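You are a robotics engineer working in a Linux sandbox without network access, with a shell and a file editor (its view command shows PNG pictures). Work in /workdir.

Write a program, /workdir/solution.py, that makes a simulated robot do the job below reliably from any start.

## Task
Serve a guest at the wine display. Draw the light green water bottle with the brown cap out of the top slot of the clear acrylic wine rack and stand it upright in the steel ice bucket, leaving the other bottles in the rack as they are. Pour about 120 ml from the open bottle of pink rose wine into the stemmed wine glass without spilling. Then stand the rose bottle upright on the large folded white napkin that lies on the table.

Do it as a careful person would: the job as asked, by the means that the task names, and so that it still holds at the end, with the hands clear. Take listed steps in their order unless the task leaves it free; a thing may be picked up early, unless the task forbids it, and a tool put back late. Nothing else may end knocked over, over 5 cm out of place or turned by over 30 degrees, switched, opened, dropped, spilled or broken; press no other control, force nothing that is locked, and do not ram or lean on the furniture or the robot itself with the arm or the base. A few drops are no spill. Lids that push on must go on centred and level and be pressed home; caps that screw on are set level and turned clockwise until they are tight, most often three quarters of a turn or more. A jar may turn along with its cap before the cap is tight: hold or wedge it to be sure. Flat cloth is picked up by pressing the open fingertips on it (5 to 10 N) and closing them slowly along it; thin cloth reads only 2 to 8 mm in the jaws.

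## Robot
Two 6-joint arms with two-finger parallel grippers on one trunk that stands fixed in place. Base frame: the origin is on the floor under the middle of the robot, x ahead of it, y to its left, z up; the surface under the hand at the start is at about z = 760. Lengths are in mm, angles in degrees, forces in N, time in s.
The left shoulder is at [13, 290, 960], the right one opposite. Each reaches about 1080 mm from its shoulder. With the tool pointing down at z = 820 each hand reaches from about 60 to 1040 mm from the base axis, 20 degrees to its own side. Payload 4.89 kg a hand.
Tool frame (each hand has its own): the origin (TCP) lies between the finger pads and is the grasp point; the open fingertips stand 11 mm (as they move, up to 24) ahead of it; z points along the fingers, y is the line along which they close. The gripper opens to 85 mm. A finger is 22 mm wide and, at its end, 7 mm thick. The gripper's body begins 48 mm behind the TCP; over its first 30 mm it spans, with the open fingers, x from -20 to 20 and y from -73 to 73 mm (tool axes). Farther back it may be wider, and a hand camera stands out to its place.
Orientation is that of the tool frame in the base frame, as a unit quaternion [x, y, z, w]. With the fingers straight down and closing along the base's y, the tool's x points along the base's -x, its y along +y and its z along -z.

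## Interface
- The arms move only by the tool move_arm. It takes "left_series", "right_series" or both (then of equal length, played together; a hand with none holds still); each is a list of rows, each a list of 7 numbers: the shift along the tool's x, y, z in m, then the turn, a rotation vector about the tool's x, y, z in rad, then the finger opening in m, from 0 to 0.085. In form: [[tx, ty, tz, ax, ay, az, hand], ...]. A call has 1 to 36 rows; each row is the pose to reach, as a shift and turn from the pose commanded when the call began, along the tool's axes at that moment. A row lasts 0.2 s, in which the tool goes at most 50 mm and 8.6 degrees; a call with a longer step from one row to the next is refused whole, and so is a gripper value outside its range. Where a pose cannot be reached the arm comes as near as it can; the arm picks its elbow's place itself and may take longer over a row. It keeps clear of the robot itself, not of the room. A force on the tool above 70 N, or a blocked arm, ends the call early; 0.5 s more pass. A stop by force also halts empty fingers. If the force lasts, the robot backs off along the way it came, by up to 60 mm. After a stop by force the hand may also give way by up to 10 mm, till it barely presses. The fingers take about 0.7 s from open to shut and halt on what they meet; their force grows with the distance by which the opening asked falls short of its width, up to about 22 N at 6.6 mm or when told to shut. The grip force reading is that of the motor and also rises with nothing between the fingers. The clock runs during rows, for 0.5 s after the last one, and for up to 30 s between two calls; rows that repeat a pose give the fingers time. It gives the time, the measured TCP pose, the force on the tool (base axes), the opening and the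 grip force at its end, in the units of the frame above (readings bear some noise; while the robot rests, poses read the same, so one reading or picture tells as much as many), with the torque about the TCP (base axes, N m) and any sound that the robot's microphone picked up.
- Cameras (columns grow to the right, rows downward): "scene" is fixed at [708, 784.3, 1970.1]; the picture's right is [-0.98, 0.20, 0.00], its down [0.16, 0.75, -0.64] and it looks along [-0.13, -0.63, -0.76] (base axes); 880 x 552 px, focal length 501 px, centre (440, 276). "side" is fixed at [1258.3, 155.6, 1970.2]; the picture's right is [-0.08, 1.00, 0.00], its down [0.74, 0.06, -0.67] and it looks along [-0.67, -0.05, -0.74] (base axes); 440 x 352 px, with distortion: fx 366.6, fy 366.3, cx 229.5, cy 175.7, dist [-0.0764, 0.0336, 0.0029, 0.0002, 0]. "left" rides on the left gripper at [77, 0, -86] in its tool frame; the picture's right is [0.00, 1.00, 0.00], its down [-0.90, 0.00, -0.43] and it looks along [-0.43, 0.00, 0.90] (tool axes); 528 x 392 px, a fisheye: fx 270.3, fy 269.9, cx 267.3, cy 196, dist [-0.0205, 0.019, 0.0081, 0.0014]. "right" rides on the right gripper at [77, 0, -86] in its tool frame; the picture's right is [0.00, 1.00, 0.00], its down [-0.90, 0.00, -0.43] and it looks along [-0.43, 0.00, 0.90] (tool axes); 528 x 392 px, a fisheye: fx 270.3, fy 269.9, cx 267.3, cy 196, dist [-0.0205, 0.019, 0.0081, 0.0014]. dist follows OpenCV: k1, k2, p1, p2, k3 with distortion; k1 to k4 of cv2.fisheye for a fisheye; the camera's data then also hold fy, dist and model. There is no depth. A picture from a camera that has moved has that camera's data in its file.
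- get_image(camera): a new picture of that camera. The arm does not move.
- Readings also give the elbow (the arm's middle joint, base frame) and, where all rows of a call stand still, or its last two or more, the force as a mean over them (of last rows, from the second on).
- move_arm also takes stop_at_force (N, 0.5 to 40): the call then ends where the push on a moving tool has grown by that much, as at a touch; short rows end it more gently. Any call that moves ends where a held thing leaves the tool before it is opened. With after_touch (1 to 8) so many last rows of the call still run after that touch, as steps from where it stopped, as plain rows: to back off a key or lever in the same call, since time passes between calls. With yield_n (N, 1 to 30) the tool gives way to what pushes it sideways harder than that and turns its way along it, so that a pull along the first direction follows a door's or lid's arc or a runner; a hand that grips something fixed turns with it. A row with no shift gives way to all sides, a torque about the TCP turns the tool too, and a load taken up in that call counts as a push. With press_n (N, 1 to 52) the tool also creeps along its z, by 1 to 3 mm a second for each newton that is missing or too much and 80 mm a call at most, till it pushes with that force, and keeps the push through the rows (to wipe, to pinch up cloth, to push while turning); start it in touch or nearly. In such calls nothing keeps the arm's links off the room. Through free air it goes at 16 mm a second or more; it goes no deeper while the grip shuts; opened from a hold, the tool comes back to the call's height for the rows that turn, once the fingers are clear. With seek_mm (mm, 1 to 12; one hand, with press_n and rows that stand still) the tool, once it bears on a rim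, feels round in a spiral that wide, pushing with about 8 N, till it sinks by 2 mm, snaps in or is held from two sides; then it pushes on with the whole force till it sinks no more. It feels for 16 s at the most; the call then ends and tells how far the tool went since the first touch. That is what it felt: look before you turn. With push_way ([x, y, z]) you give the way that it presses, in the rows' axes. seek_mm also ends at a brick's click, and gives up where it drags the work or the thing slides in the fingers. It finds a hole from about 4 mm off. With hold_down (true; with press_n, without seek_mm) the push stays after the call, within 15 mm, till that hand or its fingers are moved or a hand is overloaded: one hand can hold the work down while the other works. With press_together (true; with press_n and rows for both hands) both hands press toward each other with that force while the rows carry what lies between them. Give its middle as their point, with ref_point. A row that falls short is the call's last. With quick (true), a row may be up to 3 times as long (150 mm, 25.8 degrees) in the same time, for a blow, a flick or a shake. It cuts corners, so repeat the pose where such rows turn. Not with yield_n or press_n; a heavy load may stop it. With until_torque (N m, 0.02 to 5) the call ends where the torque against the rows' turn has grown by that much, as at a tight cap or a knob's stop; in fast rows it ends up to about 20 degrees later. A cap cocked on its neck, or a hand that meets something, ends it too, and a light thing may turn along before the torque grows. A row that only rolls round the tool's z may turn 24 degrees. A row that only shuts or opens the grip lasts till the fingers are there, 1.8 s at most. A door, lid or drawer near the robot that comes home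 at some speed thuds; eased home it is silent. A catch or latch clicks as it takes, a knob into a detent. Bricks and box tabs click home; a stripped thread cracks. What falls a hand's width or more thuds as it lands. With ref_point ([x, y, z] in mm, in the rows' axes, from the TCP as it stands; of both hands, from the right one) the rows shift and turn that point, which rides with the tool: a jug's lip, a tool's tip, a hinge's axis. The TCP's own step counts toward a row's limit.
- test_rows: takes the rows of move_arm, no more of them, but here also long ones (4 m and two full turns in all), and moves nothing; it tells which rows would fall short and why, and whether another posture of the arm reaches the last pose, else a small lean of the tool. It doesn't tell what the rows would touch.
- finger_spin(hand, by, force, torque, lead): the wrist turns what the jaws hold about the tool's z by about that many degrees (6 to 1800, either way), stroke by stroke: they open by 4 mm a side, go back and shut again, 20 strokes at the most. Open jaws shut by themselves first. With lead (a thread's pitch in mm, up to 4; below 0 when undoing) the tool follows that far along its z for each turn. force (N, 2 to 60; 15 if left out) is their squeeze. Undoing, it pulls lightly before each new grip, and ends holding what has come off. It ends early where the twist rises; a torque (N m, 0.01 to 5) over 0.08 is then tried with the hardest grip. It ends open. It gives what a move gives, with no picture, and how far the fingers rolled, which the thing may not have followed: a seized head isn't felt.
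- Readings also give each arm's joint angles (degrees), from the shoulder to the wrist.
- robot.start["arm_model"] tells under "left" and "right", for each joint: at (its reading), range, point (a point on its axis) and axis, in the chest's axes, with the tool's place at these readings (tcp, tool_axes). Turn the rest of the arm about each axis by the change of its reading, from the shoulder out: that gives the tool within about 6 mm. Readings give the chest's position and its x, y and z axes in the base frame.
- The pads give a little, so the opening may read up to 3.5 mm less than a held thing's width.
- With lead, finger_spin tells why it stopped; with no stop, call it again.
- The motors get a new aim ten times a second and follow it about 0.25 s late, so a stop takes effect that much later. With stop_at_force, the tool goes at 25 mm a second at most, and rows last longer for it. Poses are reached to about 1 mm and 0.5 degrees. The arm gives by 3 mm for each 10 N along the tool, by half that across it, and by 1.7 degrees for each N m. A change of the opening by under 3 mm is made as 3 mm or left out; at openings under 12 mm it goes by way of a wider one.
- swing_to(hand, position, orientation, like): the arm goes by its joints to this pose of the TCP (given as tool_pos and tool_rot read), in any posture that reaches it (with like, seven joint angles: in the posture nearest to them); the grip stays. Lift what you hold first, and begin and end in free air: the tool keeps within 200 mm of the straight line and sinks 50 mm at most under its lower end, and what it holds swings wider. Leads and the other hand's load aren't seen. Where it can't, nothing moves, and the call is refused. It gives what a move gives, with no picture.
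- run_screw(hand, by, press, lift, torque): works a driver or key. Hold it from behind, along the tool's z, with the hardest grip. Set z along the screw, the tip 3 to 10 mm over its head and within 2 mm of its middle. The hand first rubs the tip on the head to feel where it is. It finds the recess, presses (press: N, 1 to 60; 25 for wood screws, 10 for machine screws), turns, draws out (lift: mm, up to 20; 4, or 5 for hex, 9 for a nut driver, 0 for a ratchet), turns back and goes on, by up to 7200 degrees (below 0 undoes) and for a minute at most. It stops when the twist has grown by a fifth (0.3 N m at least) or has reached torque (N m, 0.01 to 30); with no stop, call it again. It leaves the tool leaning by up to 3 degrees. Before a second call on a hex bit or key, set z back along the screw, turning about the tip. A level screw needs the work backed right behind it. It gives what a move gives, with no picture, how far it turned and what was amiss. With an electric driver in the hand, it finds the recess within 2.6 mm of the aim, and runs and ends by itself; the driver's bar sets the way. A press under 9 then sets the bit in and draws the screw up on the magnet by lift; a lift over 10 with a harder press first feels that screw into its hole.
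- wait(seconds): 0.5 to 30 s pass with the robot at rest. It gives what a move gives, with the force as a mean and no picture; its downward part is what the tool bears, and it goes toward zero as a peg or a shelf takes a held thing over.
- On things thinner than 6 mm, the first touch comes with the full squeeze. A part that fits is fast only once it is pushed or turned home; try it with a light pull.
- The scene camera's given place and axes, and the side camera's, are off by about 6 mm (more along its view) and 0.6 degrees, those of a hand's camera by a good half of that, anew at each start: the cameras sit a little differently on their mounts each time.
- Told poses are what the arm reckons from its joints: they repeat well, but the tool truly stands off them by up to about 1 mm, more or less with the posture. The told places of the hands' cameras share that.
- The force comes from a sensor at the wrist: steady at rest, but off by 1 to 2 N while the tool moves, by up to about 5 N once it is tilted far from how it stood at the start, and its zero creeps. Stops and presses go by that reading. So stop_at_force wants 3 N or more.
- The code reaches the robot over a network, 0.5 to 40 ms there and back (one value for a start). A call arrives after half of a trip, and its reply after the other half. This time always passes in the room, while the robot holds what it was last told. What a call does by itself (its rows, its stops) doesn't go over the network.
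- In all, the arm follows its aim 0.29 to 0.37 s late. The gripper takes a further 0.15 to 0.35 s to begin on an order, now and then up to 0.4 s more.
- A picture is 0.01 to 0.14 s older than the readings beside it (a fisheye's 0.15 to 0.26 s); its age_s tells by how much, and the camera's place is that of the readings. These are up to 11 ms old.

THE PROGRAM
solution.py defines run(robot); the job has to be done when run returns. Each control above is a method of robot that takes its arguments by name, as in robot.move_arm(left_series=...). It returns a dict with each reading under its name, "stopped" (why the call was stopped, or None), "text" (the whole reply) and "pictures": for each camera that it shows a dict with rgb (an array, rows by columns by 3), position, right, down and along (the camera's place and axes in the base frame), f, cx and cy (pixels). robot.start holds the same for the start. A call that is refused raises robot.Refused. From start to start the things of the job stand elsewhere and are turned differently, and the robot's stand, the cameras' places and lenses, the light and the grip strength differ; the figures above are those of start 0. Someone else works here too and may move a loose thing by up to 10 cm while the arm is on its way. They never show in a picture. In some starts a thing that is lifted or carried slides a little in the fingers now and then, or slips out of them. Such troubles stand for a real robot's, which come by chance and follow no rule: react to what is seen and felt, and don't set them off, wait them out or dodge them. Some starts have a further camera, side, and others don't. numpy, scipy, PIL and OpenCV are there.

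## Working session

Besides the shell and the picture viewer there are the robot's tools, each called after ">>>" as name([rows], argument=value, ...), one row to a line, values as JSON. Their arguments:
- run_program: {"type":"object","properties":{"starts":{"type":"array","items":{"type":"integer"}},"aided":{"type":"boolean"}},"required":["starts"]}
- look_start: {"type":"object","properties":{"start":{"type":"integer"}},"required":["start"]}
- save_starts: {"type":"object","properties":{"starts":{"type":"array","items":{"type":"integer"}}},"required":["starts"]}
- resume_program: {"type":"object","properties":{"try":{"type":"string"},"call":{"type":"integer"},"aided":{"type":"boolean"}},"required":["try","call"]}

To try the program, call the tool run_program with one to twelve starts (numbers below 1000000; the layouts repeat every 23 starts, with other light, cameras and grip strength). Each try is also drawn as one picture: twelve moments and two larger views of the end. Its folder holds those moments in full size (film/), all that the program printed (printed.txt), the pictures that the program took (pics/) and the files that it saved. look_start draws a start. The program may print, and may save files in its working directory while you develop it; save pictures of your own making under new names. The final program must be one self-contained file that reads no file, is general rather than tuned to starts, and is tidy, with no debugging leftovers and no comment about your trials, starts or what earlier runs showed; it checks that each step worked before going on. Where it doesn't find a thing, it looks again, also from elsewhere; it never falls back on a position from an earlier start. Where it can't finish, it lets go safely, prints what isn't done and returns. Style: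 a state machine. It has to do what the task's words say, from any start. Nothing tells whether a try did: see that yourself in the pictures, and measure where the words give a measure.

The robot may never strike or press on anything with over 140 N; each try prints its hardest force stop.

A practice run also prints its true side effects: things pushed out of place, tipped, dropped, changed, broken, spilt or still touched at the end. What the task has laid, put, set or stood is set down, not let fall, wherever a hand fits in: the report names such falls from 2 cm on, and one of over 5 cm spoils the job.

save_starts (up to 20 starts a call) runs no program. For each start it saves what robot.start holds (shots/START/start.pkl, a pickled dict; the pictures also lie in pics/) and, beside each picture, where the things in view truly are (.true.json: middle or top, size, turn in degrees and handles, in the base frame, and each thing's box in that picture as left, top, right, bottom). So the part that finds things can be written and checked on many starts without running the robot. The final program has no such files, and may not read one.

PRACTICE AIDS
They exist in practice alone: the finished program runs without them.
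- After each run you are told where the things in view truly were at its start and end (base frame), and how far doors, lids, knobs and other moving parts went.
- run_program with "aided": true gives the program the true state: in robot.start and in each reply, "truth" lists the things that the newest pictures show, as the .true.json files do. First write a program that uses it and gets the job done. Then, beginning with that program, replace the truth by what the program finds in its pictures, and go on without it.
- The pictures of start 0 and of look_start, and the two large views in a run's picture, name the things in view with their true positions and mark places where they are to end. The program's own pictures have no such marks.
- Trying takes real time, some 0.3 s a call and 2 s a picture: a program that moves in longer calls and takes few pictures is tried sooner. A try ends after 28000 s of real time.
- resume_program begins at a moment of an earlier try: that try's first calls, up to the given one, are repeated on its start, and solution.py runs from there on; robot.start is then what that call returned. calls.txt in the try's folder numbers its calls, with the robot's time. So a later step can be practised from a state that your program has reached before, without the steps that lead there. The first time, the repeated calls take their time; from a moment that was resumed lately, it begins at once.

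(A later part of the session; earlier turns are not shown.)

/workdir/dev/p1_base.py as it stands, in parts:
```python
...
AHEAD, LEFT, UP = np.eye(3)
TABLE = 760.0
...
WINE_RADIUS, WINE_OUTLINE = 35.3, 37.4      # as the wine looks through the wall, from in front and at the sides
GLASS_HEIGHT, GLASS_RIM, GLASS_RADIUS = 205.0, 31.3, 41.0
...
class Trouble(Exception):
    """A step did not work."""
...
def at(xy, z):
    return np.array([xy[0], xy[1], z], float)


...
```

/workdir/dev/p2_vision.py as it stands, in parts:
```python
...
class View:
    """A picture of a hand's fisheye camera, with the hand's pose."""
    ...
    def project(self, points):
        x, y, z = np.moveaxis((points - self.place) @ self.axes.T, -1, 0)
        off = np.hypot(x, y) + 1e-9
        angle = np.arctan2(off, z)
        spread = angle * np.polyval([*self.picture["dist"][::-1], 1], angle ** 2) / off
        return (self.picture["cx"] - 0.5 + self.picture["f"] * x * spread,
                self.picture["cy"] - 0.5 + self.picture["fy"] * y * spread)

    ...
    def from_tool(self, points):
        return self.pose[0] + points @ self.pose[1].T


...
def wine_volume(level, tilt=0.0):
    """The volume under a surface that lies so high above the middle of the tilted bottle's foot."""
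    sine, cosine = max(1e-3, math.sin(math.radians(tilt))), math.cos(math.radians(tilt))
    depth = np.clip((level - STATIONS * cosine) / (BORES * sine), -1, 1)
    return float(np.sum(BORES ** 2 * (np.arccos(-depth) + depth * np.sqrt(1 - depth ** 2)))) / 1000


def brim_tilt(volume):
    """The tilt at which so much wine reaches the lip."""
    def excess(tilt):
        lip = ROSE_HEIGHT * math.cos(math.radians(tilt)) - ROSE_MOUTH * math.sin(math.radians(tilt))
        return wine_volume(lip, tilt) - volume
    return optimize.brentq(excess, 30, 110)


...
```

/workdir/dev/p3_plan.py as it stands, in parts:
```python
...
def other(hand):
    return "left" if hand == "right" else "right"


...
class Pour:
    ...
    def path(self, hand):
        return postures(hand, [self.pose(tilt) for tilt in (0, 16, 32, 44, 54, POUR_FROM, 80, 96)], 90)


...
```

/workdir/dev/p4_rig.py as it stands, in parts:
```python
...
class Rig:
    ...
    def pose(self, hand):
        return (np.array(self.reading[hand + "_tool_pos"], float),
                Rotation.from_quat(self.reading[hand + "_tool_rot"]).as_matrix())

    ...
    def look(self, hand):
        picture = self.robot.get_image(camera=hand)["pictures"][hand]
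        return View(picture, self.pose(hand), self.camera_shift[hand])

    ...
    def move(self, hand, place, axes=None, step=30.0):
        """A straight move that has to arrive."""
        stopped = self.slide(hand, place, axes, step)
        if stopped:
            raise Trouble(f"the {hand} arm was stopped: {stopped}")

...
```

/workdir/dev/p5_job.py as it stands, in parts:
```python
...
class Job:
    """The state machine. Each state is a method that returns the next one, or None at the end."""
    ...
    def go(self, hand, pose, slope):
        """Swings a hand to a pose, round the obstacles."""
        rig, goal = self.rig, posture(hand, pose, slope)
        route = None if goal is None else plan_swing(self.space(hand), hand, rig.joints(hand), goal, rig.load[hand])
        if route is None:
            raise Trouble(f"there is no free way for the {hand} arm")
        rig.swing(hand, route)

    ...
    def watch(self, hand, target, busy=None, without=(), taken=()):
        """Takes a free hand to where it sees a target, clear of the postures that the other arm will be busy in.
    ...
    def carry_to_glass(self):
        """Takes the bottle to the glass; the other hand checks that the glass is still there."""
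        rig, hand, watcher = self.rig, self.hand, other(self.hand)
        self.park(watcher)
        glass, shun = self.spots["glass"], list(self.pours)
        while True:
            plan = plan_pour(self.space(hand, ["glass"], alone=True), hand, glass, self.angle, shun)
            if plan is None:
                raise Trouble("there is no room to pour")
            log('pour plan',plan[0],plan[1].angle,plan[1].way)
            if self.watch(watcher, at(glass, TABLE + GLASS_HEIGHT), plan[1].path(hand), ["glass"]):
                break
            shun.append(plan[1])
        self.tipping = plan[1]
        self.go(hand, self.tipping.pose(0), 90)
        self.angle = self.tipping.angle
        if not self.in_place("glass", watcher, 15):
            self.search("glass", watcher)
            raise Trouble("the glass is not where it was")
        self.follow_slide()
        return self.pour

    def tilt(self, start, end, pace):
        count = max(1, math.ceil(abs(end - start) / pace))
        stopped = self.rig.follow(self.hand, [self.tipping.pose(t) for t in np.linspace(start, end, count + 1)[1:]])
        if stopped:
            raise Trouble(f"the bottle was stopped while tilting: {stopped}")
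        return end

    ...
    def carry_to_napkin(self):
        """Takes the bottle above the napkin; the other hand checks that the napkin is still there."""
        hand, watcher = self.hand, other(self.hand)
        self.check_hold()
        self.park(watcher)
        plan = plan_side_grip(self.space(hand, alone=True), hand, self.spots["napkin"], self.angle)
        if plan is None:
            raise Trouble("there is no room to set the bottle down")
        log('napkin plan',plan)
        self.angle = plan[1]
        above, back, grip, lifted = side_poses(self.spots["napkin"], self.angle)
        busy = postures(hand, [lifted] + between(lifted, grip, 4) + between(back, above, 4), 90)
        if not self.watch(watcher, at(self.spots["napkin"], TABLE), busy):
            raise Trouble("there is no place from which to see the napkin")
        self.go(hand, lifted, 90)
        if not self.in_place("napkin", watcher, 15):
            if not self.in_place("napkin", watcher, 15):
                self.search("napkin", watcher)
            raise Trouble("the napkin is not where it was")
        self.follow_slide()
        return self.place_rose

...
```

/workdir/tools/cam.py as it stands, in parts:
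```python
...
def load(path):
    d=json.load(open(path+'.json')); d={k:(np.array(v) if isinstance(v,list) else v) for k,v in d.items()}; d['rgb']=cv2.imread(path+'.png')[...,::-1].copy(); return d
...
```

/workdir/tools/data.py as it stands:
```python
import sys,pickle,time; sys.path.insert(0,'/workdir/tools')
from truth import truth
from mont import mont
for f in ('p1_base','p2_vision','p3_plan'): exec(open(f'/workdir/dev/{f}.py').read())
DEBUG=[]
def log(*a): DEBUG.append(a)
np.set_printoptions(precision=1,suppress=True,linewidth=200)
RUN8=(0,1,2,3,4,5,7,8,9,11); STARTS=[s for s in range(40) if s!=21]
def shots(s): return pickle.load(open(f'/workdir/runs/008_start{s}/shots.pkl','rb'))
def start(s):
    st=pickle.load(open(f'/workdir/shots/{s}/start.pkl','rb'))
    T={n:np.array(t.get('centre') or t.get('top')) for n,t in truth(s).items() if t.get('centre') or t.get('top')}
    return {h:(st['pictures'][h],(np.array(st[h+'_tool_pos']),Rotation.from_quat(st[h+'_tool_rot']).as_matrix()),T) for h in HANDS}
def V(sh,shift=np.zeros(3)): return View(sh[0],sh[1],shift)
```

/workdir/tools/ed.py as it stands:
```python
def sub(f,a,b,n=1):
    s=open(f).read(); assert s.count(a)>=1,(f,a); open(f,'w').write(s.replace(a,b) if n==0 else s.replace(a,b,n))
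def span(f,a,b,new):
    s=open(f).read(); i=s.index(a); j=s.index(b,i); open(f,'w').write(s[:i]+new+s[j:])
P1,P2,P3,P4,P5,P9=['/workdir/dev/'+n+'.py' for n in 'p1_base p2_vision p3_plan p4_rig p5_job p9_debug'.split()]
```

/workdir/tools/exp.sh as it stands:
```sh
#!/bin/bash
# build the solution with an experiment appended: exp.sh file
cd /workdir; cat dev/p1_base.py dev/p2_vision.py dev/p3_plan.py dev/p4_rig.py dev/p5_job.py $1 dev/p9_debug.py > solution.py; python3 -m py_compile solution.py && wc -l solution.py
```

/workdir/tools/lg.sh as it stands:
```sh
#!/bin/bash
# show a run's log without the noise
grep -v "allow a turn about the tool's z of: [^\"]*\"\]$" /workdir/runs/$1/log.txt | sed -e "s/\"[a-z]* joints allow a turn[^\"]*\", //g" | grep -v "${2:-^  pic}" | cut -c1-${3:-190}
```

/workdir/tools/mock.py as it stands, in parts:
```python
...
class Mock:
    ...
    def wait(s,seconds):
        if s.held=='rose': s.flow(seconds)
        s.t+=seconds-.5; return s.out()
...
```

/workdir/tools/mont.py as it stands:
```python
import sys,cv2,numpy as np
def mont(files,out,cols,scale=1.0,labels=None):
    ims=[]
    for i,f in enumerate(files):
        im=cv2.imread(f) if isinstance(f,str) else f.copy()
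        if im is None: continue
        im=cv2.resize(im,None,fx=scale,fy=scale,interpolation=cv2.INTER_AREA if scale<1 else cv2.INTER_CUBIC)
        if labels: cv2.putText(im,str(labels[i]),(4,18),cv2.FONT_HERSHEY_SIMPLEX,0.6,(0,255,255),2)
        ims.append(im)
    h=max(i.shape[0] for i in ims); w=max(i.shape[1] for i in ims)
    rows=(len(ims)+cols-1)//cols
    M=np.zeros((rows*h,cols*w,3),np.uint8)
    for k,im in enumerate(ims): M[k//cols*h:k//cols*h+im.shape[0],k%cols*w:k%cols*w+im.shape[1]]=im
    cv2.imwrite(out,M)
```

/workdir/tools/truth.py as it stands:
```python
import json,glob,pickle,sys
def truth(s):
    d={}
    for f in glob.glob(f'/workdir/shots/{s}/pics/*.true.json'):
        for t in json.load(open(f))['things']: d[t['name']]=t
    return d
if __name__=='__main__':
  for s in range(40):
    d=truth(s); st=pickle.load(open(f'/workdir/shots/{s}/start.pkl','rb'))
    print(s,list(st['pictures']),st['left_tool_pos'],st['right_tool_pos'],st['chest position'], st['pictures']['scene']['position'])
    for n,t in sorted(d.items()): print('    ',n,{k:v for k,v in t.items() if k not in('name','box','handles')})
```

>>> run_program(starts=[0,11,6,18], aided=true)

```text
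start 0: the program ran to its end; ended at 286 s after 226 calls; force stops 0; side effects: none; picture: runs/014_start0/film.png
truly, at the start (base frame, mm): mineral water bottle middle [846.0, -3.0, 1203.0], turned 90.0 degrees; wine bucket top [404.0, 431.0, 764.0], turned 124.0 degrees; rose wine bottle middle [287.0, 174.0, 908.0], turned -5.0 degrees; wine glass middle [527.0, -45.0, 862.0], turned 146.0 degrees; folded napkin middle [340.0, -276.0, 763.0], turned 82.0 degrees
truly, at the end (base frame, mm): mineral water bottle middle [410.0, 433.0, 904.0], turned 134.0 degrees; rose wine bottle middle [335.0, -270.0, 915.0], turned 36.0 degrees; wine glass middle [527.0, -45.0, 862.0], turned 146.0 degrees; folded napkin middle [340.0, -276.0, 763.0], turned 82.0 degrees; screw cap middle [410.0, 433.0, 1038.0], turned 134.0 degrees; wooden block sign middle [780.0, 530.0, 1265.0], turned -86.0 degrees
truly, parts that move: ice bucket handle turns from 93 (shut) to -93 (open) degrees: 93 at the start, 93 to 93 on the way, 93 at the end
Poured 111 ml.
The guest is served.

start 11: the program ran to its end; ended at 267 s after 196 calls; force stops 0; side effects: none; picture: runs/014_start11/film.png
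truly, at the start (base frame, mm): mineral water bottle middle [846.0, -203.0, 1203.0], turned 90.0 degrees; wine bucket top [328.0, 260.0, 764.0], turned 77.0 degrees; rose wine bottle middle [312.0, -128.0, 908.0], turned -62.0 degrees; wine glass middle [648.0, -174.0, 862.0], turned -7.0 degrees; folded napkin middle [388.0, -470.0, 763.0], turned -62.0 degrees; wooden block sign middle [780.0, 330.0, 1265.0], turned -86.0 degrees; bottle stopper middle [780.0, 285.0, 1073.0], turned -80.0 degrees; bottle opener middle [800.0, 125.0, 1247.0], turned -15.0 degrees; ice bucket handle middle [385.0, 245.0, 927.0], turned to 93.0 degrees (shut 93.0, open -93.0); bottle stopper middle [785.0, 165.0, 1009.0], turned -102.0 degrees; stemless wine glass middle [790.0, 520.0, 1289.0], turned -80.0 degrees; whisky bottle middle [780.0, 285.0, 943.0], turned -80.0 degrees; ice bucket middle [328.0, 260.0, 855.0], turned 77.0 degrees
truly, at the end (base frame, mm): mineral water bottle middle [331.0, 259.0, 904.0], turned 134.0 degrees; wine bucket top [328.0, 260.0, 764.0], turned 77.0 degrees; rose wine bottle middle [386.0, -465.0, 915.0], turned -61.0 degrees; wine glass middle [648.0, -174.0, 862.0], turned -7.0 degrees; folded napkin middle [388.0, -470.0, 763.0], turned -62.0 degrees; stemless wine glass middle [790.0, 520.0, 1289.0], turned -80.0 degrees
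truly, parts that move: ice bucket handle turns from 93 (shut) to -93 (open) degrees: 93 at the start, 93 to 93 on the way, 93 at the end
Poured 138 ml.
The guest is served.

start 6: the program ran to its end; ended at 157 s after 109 calls; force stops 0; side effects: none; picture: runs/014_start6/film.png
truly, at the start (base frame, mm): mineral water bottle middle [896.0, -53.0, 1203.0], turned 90.0 degrees; wine bucket top [426.0, 37.0, 764.0], turned 169.0 degrees; rose wine bottle middle [606.0, 3.0, 908.0], turned 33.0 degrees; wine glass middle [601.0, -134.0, 862.0], turned 2.0 degrees; folded napkin middle [387.0, -232.0, 763.0], turned 30.0 degrees; bottle opener middle [850.0, 275.0, 1247.0], turned -15.0 degrees; ice bucket handle middle [438.0, 95.0, 927.0], turned to 93.0 degrees (shut 93.0, open -93.0); screw cap middle [753.0, 23.0, 1127.0], turned 90.0 degrees; wooden block sign middle [830.0, 480.0, 1265.0], turned -86.0 degrees; bottle stopper middle [830.0, 435.0, 1073.0], turned -80.0 degrees; bottle stopper middle [835.0, 315.0, 1009.0], turned -102.0 degrees; screw cap middle [762.0, -53.0, 1202.0], turned 90.0 degrees
truly, at the end (base frame, mm): mineral water bottle middle [411.0, 199.0, 900.0], turned 133.0 degrees; wine bucket top [426.0, 37.0, 764.0], turned 169.0 degrees; rose wine bottle middle [606.0, 3.0, 908.0], turned 33.0 degrees; wine glass middle [601.0, -134.0, 862.0], turned 2.0 degrees; folded napkin middle [387.0, -232.0, 763.0], turned 30.0 degrees
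truly, parts that move: ice bucket handle turns from 93 (shut) to -93 (open) degrees: 93 at the start, 93 to 93 on the way, 93 at the end
place_water: the bucket is nowhere to be seen
place_water: the bucket is not where it was
place_water: the bucket is nowhere to be seen
place_water: the bucket is nowhere to be seen
place_water: the bucket is not where it was
Not done: the water bottle stands in the bucket; the wine is poured; the rose bottle stands on the napkin

start 18: the program ran to its end; ended at 288 s after 220 calls; force stops 0; side effects: none; picture: runs/014_start18/film.png
truly, at the start (base frame, mm): mineral water bottle middle [846.0, -103.0, 1203.0], turned 90.0 degrees; wine bucket top [429.0, 200.0, 764.0], turned -12.0 degrees; rose wine bottle middle [368.0, -13.0, 908.0], turned 59.0 degrees; wine glass middle [578.0, -239.0, 862.0], turned 16.0 degrees; folded napkin middle [392.0, -331.0, 763.0], turned 43.0 degrees; bottle opener middle [800.0, 225.0, 1247.0], turned -15.0 degrees; wooden block sign middle [780.0, 430.0, 1265.0], turned -86.0 degrees; bottle stopper middle [780.0, 385.0, 1073.0], turned -80.0 degrees; ice bucket handle middle [416.0, 142.0, 927.0], turned to 93.0 degrees (shut 93.0, open -93.0); bottle stopper middle [785.0, 265.0, 1009.0], turned -102.0 degrees; screw cap middle [703.0, -27.0, 1127.0], turned 90.0 degrees; ice bucket middle [429.0, 200.0, 855.0], turned -12.0 degrees; screw cap middle [712.0, -103.0, 1202.0], turned 90.0 degrees; whisky bottle middle [780.0, 385.0, 943.0], turned -80.0 degrees; stemless wine glass middle [790.0, 620.0, 1289.0], turned -80.0 degrees
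truly, at the end (base frame, mm): mineral water bottle middle [432.0, 207.0, 904.0], turned 138.0 degrees; rose wine bottle middle [388.0, -329.0, 915.0], turned 110.0 degrees; wine glass middle [578.0, -239.0, 862.0], turned 16.0 degrees; folded napkin middle [392.0, -331.0, 763.0], turned 43.0 degrees; wooden block sign middle [780.0, 430.0, 1265.0], turned -86.0 degrees
truly, parts that move: ice bucket handle turns from 93 (shut) to -93 (open) degrees: 93 at the start, 93 to 93 on the way, 93 at the end
place_water: the bucket is not where it was
place_water: the bucket is not where it was
Poured 126 ml.
The guest is served.
```

```bash
cd /workdir; tools/lg.sh 014_start0 "^  pic\|^tilt\|^cap\|^anywh\|^shift" | sed -n '18,200p' | cut -c1-150; for s in 6 18 11; do echo == $s; grep -h "bucket\|take\|POURED\|^upright\|weigh\|tare\|wall" runs/014_start$s/log.txt | cut -c1-150; done
```

```text
STATE turn_water 52.20
out [-1.1 -1.1 -5.9] [-1.07 -1.19 -5.99] [ 0.31 -0.2  -0.13] 76.50
upright [ -0.4  -1.8 -12.2] [ -0.31  -1.9  -12.09] [ 0.3   0.05 -0.09] 76.50
STATE hand_over 73.20
take left 33.30 21.40 [-0.5 -4.3  1.9] [ 0.04 -4.44  1.2 ] [-0.48  0.02 -0.08]
  HELD mineral water bottle left [ -5.12  -1.7  107.59] tilt 3 58 86.70
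hanging [ 0.6  0.  -4.3] [ 0.53 -0.16 -4.23] [0.03 0.17 0.  ] 32.80
STATE place_water 89.60
near bucket 0.58 [402.5  433.75]
near bucket 0.45 [402.5  433.75]
  HELD mineral water bottle left [ -2.32  -0.2  108.9 ] tilt 2 71 111.00
  stopped 71 stopped in row 16 (left hand): the force on the tool changed by as much as was asked; the commanded pose now lies on the row's line, as f
  text 71 ["stopped in row 16 (left hand): the force on the tool changed by as much as was asked; the commanded pose now lies on the row's line, as fa
down [ 402.9  434.2 1013.9] [0.3, -0.1, -8.0]
  truth mineral water bottle [410.0, 433.0, 904.0] 72 112.80 [array([ 403.,  433., 1014.]), array([ 390., -490., 1430.])]
STATE check_water 112.80
STATE survey 115.70
STATE reach_rose 121.10
choose (18.0, 'right', 50)
near rose 0.81 [285.75 173.75]
STATE grip_rose 141.10
foot 0.55 [  0.    1.5 168.6]
level 0.73 178.25
tare [-0.9  0.1  1.5] [-0.69 -0.05  1.4 ] [-0.05  0.07 -0.15]
  HELD rose wine bottle right [23.8  -0.06  0.27] tilt 1 100 161.60
take right 75.50 22.10 [ 1.5 -2.9  2. ] [ 1.65 -2.7   1.93] [-0.13  0.04 -0.13]
STATE lift_rose 162.60
weigh [-0.4 -0.2 -9.6] [-0.53 -0.11 -9.74] [-0.04  0.09 -0.07]
STATE carry_to_glass 169.70
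pour plan 43.37 48 1
watch 29
near glass 0.46 [526.75 -41.25]
level 0.33 169.00
slide 169.00 178.25
STATE pour 174.20
weigh [-0.6  0.2 -9.7] [-0.49  0.07 -9.69] [-0.04  0.1  -0.14]
near glass 0.47 [526.75 -41.25]
run 187.40 79.42 0.00 6.49 7.79 [-0.6, -0.2, -9.9]
run 188.20 80.05 0.30 0.00 -3.11 [-0.1, 0.0, -9.8]
run 189.10 79.88 0.60 0.00 -2.12 [-0.4, -0.2, -9.9]
run 189.90 80.23 0.90 0.00 -4.09 [-0.3, -0.1, -9.9]
run 190.80 80.44 1.20 0.00 -4.14 [-0.4, -0.2, -10.0]
run 191.60 80.74 1.50 0.00 -6.18 [-0.5, 0.1, -9.9]
run 192.50 80.94 1.80 1.19 -2.12 [-0.5, 0.2, -9.8]
run 193.30 81.43 2.10 0.17 -5.90 [-0.4, 0.2, -10.0]
run 194.20 81.55 2.40 0.00 -5.90 [-0.4, 0.1, -9.9]
run 195.00 81.85 2.70 0.00 -11.97 [-0.3, 0.2, -10.1]
run 195.90 81.86 3.00 0.00 -10.93 [-0.5, 0.0, -10.0]
run 196.80 82.21 3.30 1.39 -9.47 [-0.5, 0.2, -9.8]
run 197.70 82.58 3.60 3.70 -4.27 [-0.6, 0.0, -9.7]
run 198.50 83.13 3.90 5.61 0.07 [-0.6, 0.1, -9.3]
run 199.40 83.62 4.20 0.18 -3.96 [-1.0, 0.0, -10.0]
run 200.20 83.74 4.50 8.36 14.27 [-0.8, 0.1, -9.7]
run 201.00 84.51 4.50 20.32 28.56 [-0.4, 0.1, -9.5]
run 201.90 84.83 4.30 17.74 44.43 [-0.2, 0.2, -9.7]
run 202.70 85.15 4.10 18.17 59.44 [-0.4, 0.1, -9.8]
run 203.60 85.38 3.90 27.64 91.42 [-0.3, -0.3, -9.4]
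run 204.40 86.03 3.70 14.67 84.39 [-0.6, 0.0, -8.8]
run 205.20 85.85 3.70 12.41 111.28 [-0.3, 0.1, -9.0]
run 210.40 82.73 0.00 0.00 91.48 [-0.6, 0.1, -9.1]
run 211.20 82.63 0.30 0.00 105.44 [-0.5, 0.2, -8.6]
run 212.10 83.28 0.60 7.29 103.87 [-0.5, 0.0, -8.5]
run 212.90 83.24 0.60 5.75 115.22 [-0.4, 0.0, -8.6]
run 213.70 83.52 0.60 8.88 118.07 [-0.5, 0.0, -8.8]
run 218.60 82.76 0.00 0.00 96.99 [-0.6, -0.1, -8.7]
run 219.50 82.77 0.30 3.86 118.50 [-0.7, 0.3, -8.5]
POURED 110.68
weigh [-0.5  0.1 -8.8] [-0.62  0.03 -8.85] [-0.02  0.08 -0.13]
level 0.59 157.75
upright 77.62
pink 0.12
STATE carry_to_napkin 231.30
napkin plan (15.9, 90)
watch 24
near napkin 0.98 [ 335.5 -271.5]
level 0.73 158.00
slide 158.00 156.02
STATE place_rose 251.70
near napkin 0.88 [ 336.5 -272. ]
weigh [ -1.3  -1.6 -10.4] [ -1.27  -1.64 -10.47] [ 0.19 -0.1  -0.16]
  stopped 213 stopped in row 24 (right hand): the force on the tool changed by as much as was asked; the commanded pose now lies on the row's line, as
  text 213 ["stopped in row 24 (right hand): the force on the tool changed by as much as was asked; the commanded pose now lies on the row's line, as 
down [ 335.  -271.6  892.1] [-1.1, -1.6, -10.5] 899.27
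tare [-1.  -1.6  0. ] [-0.92 -1.69  0.01] [ 0.14 -0.1  -0.11]
STATE check_rose 271.10
near rose 0.93 [ 334.25 -260.35]
near napkin 0.87 [ 334.5 -274. ]
STATE finish 276.40
wall 472.84
== 6
  truth wine bucket [426.0, 37.0, 764.0] 0 0.00 
anywhere bucket 0.73 0.31 [425.   37.5]
take left 31.70 44.20 [ 1.8  3.4 -0.4] [ 1.82  3.6  -0.08] [-0.04 -0.18 -0.06]
STATE take_body 35.20
tare [-1.   1.2  0.2] [-0.9   1.22  0.5 ] [-0.09 -0.04 -0.22]
take right 76.60 43.50 [-0.9  1.8  3.6] [-0.56  1.89  3.71] [ 0.11 -0.06 -0.22]
upright [ -0.1  -0.4 -10.5] [ -0.25  -0.34 -10.42] [-0.05  0.05 -0.21] 76.60
take left 34.00 42.50 [-0.3 -0.7  1.3] [ 0.56 -0.58  0.06] [ 0.25  0.02 -0.04]
near bucket 0.43 [422.5   43.75]
near bucket 0.43 [418.75  42.5 ]
TROUBLE place_water the bucket is nowhere to be seen 98.00
near bucket 0.44 [420.   37.5]
near bucket 0.47 [418.75  42.5 ]
TROUBLE place_water the bucket is not where it was 104.80
near bucket 0.42 [422.5  42.5]
near bucket 0.40 [423.75  42.5 ]
TROUBLE place_water the bucket is nowhere to be seen 109.80
near bucket 0.47 [422.5  42.5]
near bucket 0.43 [425.    46.25]
near bucket 0.42 [427.5   46.25]
TROUBLE place_water the bucket is nowhere to be seen 119.30
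near bucket 0.41 [420.   37.5]
near bucket 0.46 [420.   37.5]
TROUBLE place_water the bucket is not where it was 126.50
wall 211.19
== 18
  truth wine bucket [429.0, 200.0, 764.0] 0 0.00 
anywhere bucket 0.84 0.31 [427.5 197.5]
take left 31.60 22.70 [3.5 2.3 1.6] [3.48 2.42 1.43] [ 0.23  0.31 -0.1 ]
STATE take_body 34.80
tare [-0.4  2.2  1.2] [-0.3   2.09  1.21] [-0.28 -0.1  -0.02]
take right 76.40 23.00 [0.3 2.3 5.3] [0.18 2.42 5.51] [-0.09 -0.15 -0.03]
upright [-0.5  2.5 -6.7] [-0.5   2.53 -6.69] [-0.4  -0.43  0.13] 76.40
take left 32.50 22.20 [-0.8 -3.4  2.9] [-0.15 -3.33  2.02] [-0.58  0.07 -0.14]
near bucket 0.52 [430.  192.5]
near bucket 0.45 [423.75 198.75]
near bucket 0.52 [423.75 198.75]
TROUBLE place_water the bucket is not where it was 98.20
near bucket 0.47 [423.75 198.75]
near bucket 0.43 [430.  197.5]
near bucket 0.45 [432.5  201.25]
TROUBLE place_water the bucket is not where it was 105.40
near bucket 0.48 [430.  197.5]
near bucket 0.46 [428.75 198.75]
anywhere bucket 0.74 0.30 [425.  197.5]
tare [-4.3  7.3  0.5] [-4.42  7.34  0.6 ] [ 0.01  0.   -1.11]
take right 75.60 22.70 [-3.8  5.7  0.8] [-3.76  5.81  0.61] [ 0.09  0.08 -1.14]
weigh [ -3.5   7.5 -10.2] [ -3.67   7.52 -10.16] [ 0.03 -0.02 -1.11]
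weigh [-4.8  6.8 -9.4] [-4.77  6.72 -9.35] [ 0.13  0.13 -0.43]
POURED 126.22
weigh [-4.9  6.8 -8.7] [-4.95  6.8  -8.83] [ 0.11  0.08 -0.44]
upright None
weigh [-2.2  5.7 -7.1] [-2.23  5.79 -7.14] [-0.26  0.04 -0.53]
tare [-2.9  6.   2.3] [-2.52  6.02  2.13] [-0.28  0.04 -0.65]
wall 449.09
== 11
  truth wine bucket [328.0, 260.0, 764.0] 0 0.00 
anywhere bucket 0.81 0.34 [325.  257.5]
take left 31.50 39.70 [ 0.5  3.  -4.1] [ 0.43  2.87 -3.96] [ 0.18 -0.53 -0.86]
STATE take_body 36.00
tare [-1.5  0.8  0.4] [-1.54  0.85  0.63] [-0.19 -0.19 -0.27]
take right 76.50 39.80 [-1.4  1.3  3.4] [-1.57  1.3   3.51] [-0.2  -0.21 -0.26]
upright [-2.4  1.9 -8.7] [-2.34  1.73 -8.91] [-0.34 -0.27 -0.22] 76.50
take left 31.20 39.80 [ 0.7 -2.9  0.5] [ 0.6  -2.7   0.29] [-0.38  0.09 -0.12]
near bucket 0.61 [326.25 260.  ]
near bucket 0.56 [327.5 257.5]
anywhere bucket 0.79 0.36 [325.  257.5]
tare [-2.   1.2  1. ] [-2.05  0.98  0.89] [-0.27 -0.15 -0.35]
take right 74.70 39.50 [1.1 0.2 2.6] [1.19 0.18 2.31] [-0.4  -0.22 -0.37]
weigh [ -1.9   1.4 -11.1] [ -1.78   1.59 -11.04] [-0.19 -0.11 -0.34]
weigh [ -1.8   1.8 -10.2] [ -1.8    1.86 -10.29] [-0.34 -0.15 -0.3 ]
POURED 138.12
weigh [-1.8  2.  -8.9] [-1.79  1.64 -9.26] [-0.34 -0.15 -0.3 ]
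upright 162.63
weigh [-1.8  1.7 -9.4] [-1.83  1.84 -9.31] [-0.26 -0.14 -0.29]
tare [-1.7  1.7  1. ] [-1.73  1.63  0.93] [-0.29 -0.14 -0.28]
wall 434.45
```

```bash
cd /workdir; for s in 0 11 18; do echo == $s; sed -n '/STATE grip_rose/,/STATE place_rose/p' runs/014_start$s/log.txt | grep -v "text\|^run\|weigh\|tare\|watch\|plan\|take" | awk '/pic/{printf "[%s%s] ",$2,substr($3,1,1);next} /^tilt/{printf "%s/%s/%d ",$2,$4,$5;next} {printf "%s; ",$0} END{print ""}' | cut -c1-2600; done
```

```text
== 0
STATE grip_rose 141.10; [95r] foot 0.55 [  0.    1.5 168.6]; [98r] level 0.73 178.25;   HELD rose wine bottle right [23.8  -0.06  0.27] tilt 1 100 161.60; STATE lift_rose 162.60; STATE carry_to_glass 169.70; [108l] near glass 0.46 [526.75 -41.25]; [109r] level 0.33 169.00; slide 169.00 178.25; STATE pour 174.20; [113l] near glass 0.47 [526.75 -41.25]; [115l] [116r] 0.46/63.92/661 [118l] [120r] 0.42/76.32/660 [122r] 0.23/79.43/653 [124r] 0.44/80.11/664 [126r] 0.49/80.11/663 [128r] 0.39/80.11/665 [130r] 0.32/80.32/665 [132r] 0.33/80.73/667 [134r] 0.34/80.73/663 [136r] 0.47/81.52/666 [138r] 0.49/81.52/666 [140r] 0.45/81.79/672 [142r] 0.27/81.79/671 [144r] 0.45/82.17/670 [146r] 0.45/82.60/665 [148r] 0.39/82.92/660 [150r] 0.54/83.74/664 [152r] 0.46/83.74/646 [154r] 0.37/84.51/632 [156r] 0.37/84.94/616 [158r] 0.51/84.94/601 [160r] 0.43/85.29/569 [162r] 0.47/86.10/576 [164r] 0.45/85.81/549 [167r] 0.42/76.53/553 [169r] 0.51/83.00/569 [171r] 0.46/82.60/555 [173r] 0.45/83.38/557 [175r] 0.52/83.38/545 [177r] 0.55/83.38/542 [180r] 0.41/76.55/552 [182r] 0.47/82.58/563 [184r] 0.51/82.86/542 [187r] 0.42/76.70/550 POURED 110.68; [191r] level 0.59 157.75; upright 77.62; [192l] pink 0.12; STATE carry_to_napkin 231.30; [206l] near napkin 0.98 [ 335.5 -271.5]; [207r] level 0.73 158.00; slide 158.00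 156.02; STATE place_rose 251.70; 
== 11
STATE grip_rose 138.40; [92r] foot 0.60 [ -0.7    0.5  186.13]; [95r] level 0.39 186.00;   HELD rose wine bottle right [24.2  -0.26  1.05] tilt 0 97 159.10; STATE lift_rose 160.10;   HELD rose wine bottle right [18.1   0.03  0.75] tilt 1 101 167.30; STATE carry_to_glass 167.30; [108l] near glass 0.46 [ 647.5 -175.5]; [109r] level 0.80 180.00; slide 180.00 186.00; STATE pour 177.00; [113l] near glass 0.36 [ 647.5  -174.75]; [115l] [116r] 0.50/63.85/662   HELD rose wine bottle right [13.92  0.48  0.51] tilt 76 117 188.60; [118l] [120r] 0.68/76.02/650 [122r] 0.68/79.72/649 [124r] 0.67/80.08/657 [126r] 0.65/80.08/654 [128r] 0.53/80.50/648 [130r] 0.69/80.95/654 [132r] 0.64/81.11/654 [134r] 0.70/81.48/658 [136r] 0.65/81.48/658 [138r] 0.54/81.98/659 [140r] 0.53/81.98/656 [142r] 0.56/82.43/637 [144r] 0.66/83.39/622 [146r] 0.61/83.47/619 [148r] 0.58/83.47/602 [150r] 0.69/83.99/597 [152r] 0.53/84.42/586 [154r] 0.60/84.42/578 [156r] 0.50/85.03/591 [158r] 0.56/85.03/562 [160r] 0.54/85.55/538   HELD rose wine bottle right [ 9.82 -0.13 -0.8 ] tilt 76 161 209.40; [163r] 0.63/76.51/512 POURED 138.12; [167r] level 0.56 142.00; upright 162.63; [168l] pink 0.11; STATE carry_to_napkin 220.30; [176l] near napkin 0.99 [ 386.5 -468. ]; [177r] level 0.65 142.75; slide 142.75 146.01; STATE place_rose 234.00; 
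== 18
STATE grip_rose 154.70; [111r] foot 0.55 [  1.7    0.6  157.73]; [114r] level 0.67 158.00;   HELD rose wine bottle right [24.3  -0.48 -0.33] tilt 0 116 175.40; STATE lift_rose 176.40; STATE carry_to_glass 183.60; [129l] near glass 0.87 [ 577.   -240.75]; [130r] level 0.36 158.00; slide 158.00 158.00; STATE pour 194.50; [134l] near glass 0.92 [ 577.   -240.75]; [136l] [137r] 0.35/63.79/546 [139l] [141r] 0.55/79.78/548 [143r] 0.55/82.65/544 [145r] 0.44/83.09/540 [147r] 0.56/83.53/557 [149r] 0.45/83.67/540 [151r] 0.44/84.19/544 [153r] 0.48/84.19/541 [155r] 0.54/84.19/548 [157r] 0.51/84.59/542 [159r] 0.47/85.09/550 [161r] 0.43/85.09/531 [163r] 0.42/85.79/517 [165r] 0.49/85.96/508 [167r] 0.49/86.38/492 [169r] 0.55/86.62/486 [171r] 0.54/86.62/472 [173r] 0.58/87.11/460 [175r] 0.56/87.11/451 [177r] 0.62/87.11/445 [179r] 0.61/87.39/433 [182r] 0.77/79.97/421 POURED 126.22; [186r] level 0.18 162.25; upright None; [187l] pink 0.11; STATE carry_to_napkin 236.40; [200l] near napkin 1.00 [ 388.  -328.5]; [201r] level 0.48 127.00; slide 127.00 121.98; STATE place_rose 254.70; 
```

```bash
cd /workdir; python3 - <<'E'
import sys,pickle; sys.path.insert(0,'tools')
from mont import mont
L=[('0',98),('0',120),('0',160),('11',95),('11',120),('11',163),('18',114),('18',147),('18',186)]
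mont([pickle.load(open(f'runs/014_start{s}/p{n:03d}.pkl','rb'))[0]['rgb'][...,::-1] for s,n in L],'v/a.png',3,1,L)
E
```

```text
(no output)
```

View /workdir/v/a.png

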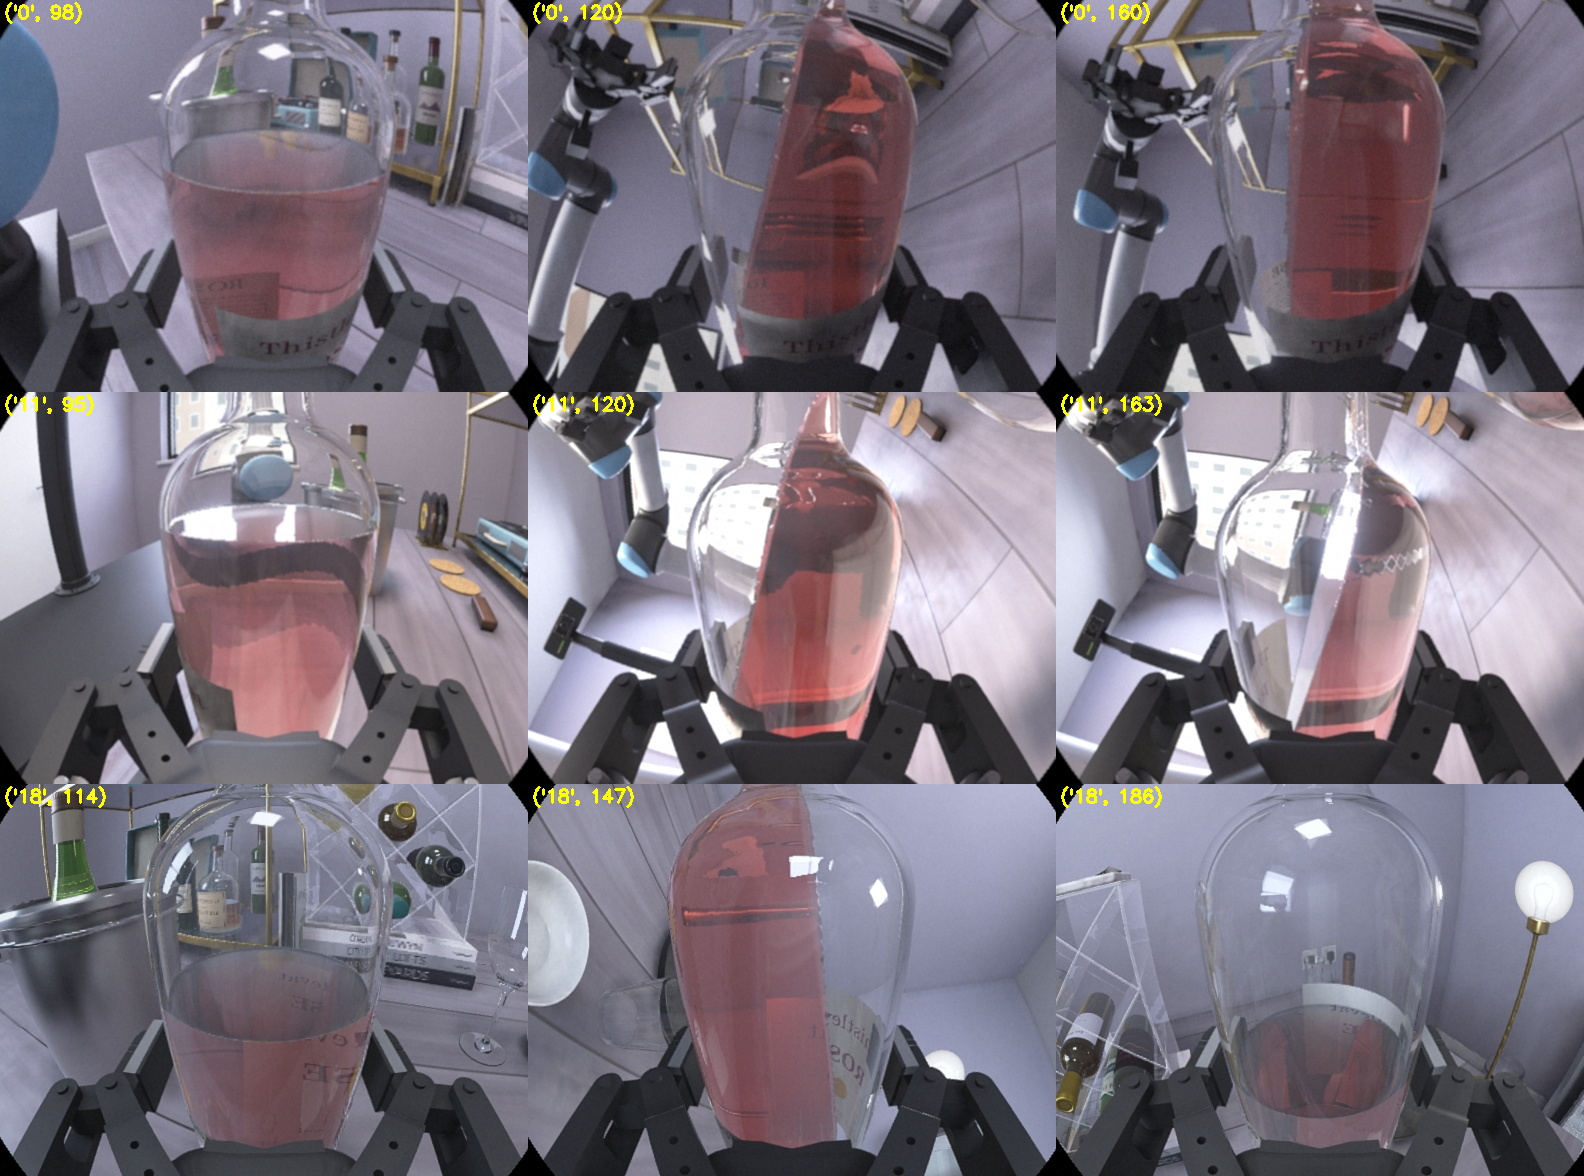

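```bash
cd /workdir; cat >> tools/data.py <<'E'
import re,glob
def shift_of(run,hand):
    l=[x for x in open(f'/workdir/runs/{run}/log.txt') if x.startswith('shift '+hand)]
    return np.array([float(v) for v in l[-1].split('[')[1].split(']')[0].split()])
def PV(run,n):
    sh=pickle.load(open(f'/workdir/runs/{run}/p{n:03d}.pkl','rb'))
    hand=[x.split()[2] for x in open(f'/workdir/runs/{run}/log.txt') if x.startswith(f'  pic {n} ')][0]
    v=View(sh[0],sh[1],shift_of(run,hand)); v.T=sh[2]; v.hand=hand; v.n=n; v.run=run; return v
def pics(run):
    out=[];st=None
    for x in open(f'/workdir/runs/{run}/log.txt'):
        if x.startswith('STATE'): st=x.split()[1]
        if x.startswith('  pic'): out.append((st,int(x.split()[1]),x.split()[2]))
    return out
E
python3 - <<'E'
exec(open('/workdir/tools/data.py').read())
ims=[];lab=[]
for run,ns in (('014_start18',(141,143,145,147,149,151,153,155)),('014_start0',(120,122,124,126,138,140,160,162))):
  for n in ns:
    v=PV(run,n); up=v.pose[1].T@UP; foot=-125*AHEAD; tilt=math.degrees(math.acos(up[0]))
    V0=545 if '18' in run else 632 if n<150 else 560
    L0=optimize.brentq(lambda l: wine_volume(l,tilt)-V0,-30,100)
    st=np.arange(120,190,0.25); lv=L0+np.arange(6,-6,-0.1)
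    aside=np.clip((lv[:,None]-st*up[0])/up[1],-35,35); wall=np.stack([st+0*aside,aside,-np.sqrt(WINE_RADIUS**2-aside**2)],-1)
    c,r=v.project(v.from_tool(foot+wall)); im=cv2.remap(v.picture['rgb'],c.astype('f4'),r.astype('f4'),cv2.INTER_CUBIC)[...,::-1]
    im=np.clip(im*1.6,0,255).astype('u1'); im[60,::8]=(0,255,0); ims.append(im); lab.append(f'{n} {tilt:.1f} {v.picture.get("age_s")}')
mont(ims,'v/a.png',4,1.3,lab)
E
```

```text
(no output)
```

View /workdir/v/a.png

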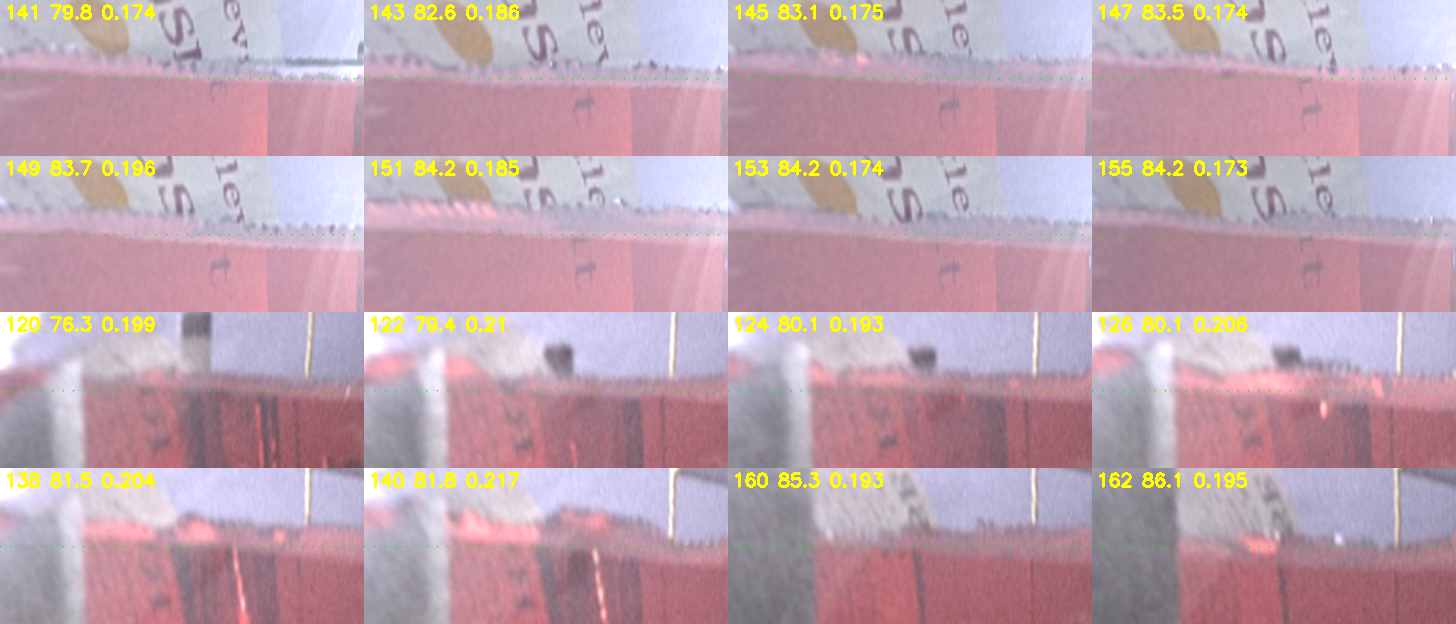

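```bash
cd /workdir; python3 - <<'E'
exec(open('tools/ed.py').read())
sub(P5,'''            if self.watch(watcher, at(glass, TABLE + GLASS_HEIGHT), plan[1].path(hand), ["glass"]):
                break
            shun.append(plan[1])
        self.tipping = plan[1]
        self.go(hand, self.tipping.pose(0), 90)
        self.angle = self.tipping.angle
''','''            self.tipping, self.angle = plan[1], plan[1].angle
            self.go(hand, self.tipping.pose(0), 90)
            if self.watch(watcher, at(glass, TABLE + GLASS_HEIGHT), self.tipping.path(hand), ["glass"]):
                break
            shun.append(self.tipping)
''')
sub(P5,'''        if not self.watch(watcher, at(self.spots["napkin"], TABLE), busy):
            raise Trouble("there is no place from which to see the napkin")
        self.go(hand, lifted, 90)
''','''        self.go(hand, lifted, 90)
        if not self.watch(watcher, at(self.spots["napkin"], TABLE), busy):
            raise Trouble("there is no place from which to see the napkin")
''')
E
cat > dev/e2.py <<'E'

def run(robot):
    job=Job(robot); rig=job.rig; job.done=1
    c=np.array(robot.T['mineral water bottle']); job.rack=np.array([c[0]-141.5,c[1],1202.5])
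    st=job.survey
    while st!=job.pour:
        log('STATE',st.__name__,rig.reading['clock']); st=st()
    log('STATE','pour',rig.reading['clock'])
    h=job.hand; w=other(h); p=job.tipping; p.glass=job.spots['glass']-85*p.toward[:2]; p.reach=171
    lip=p.lip; p.lip=lambda t: lip(t)+15*UP
    V0=wine_volume(job.level); log('V0',job.level,V0,brim_tilt(V0))
    def now(): return math.degrees(math.acos(rig.pose(h)[1][2,0]))
    def shot(tag): log('shot',tag,now(),rig.reading['clock']); rig.look(h)
    rig.move(h,*p.pose(0)); rig.wait(1); shot('a')
    t=0
    for x in (45,60,68): t=job.tilt(t,x,3.5); rig.wait(1); shot('a')
    t=job.tilt(t,brim_tilt(V0),2); shot('b')
    goal=brim_tilt(V0-120)+1.4; log('goal',goal)
    t=job.tilt(t,brim_tilt(V0)+2,0.4); shot('b')
    while t<goal-1e-6: t=job.tilt(t,min(goal,t+1),0.15); shot('b')
    for i in range(4): rig.wait(2); shot('c')
    for x in (68,60,45,0): t=job.tilt(t,x,3); rig.wait(1.5); shot('d')
    rig.look(w)
E
for s in 6 8 18 22 1 14; do timeout 60 python3 tools/mock.py $s | cut -c1-200; done; tools/exp.sh dev/e2.py
```

```text
6 ok 112 left (1, 'take_body', 'right') t 233 calls 143 pics 56 cpu 3  []
8 ok 120 right (1, 'take_body', 'right') t 246 calls 153 pics 61 cpu 2  []
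18 ok 118 right (1, 'take_body', 'right') t 248 calls 152 pics 58 cpu 3  []
22 ok 114 right (1, 'take_body', 'right') t 221 calls 144 pics 66 cpu 2  []
1 ok 119 right (1, 'take_body', 'right') t 238 calls 148 pics 59 cpu 2  []
14 ok 117 right (1, 'take_body', 'right') t 230 calls 143 pics 57 cpu 3  []
1361 solution.py
```

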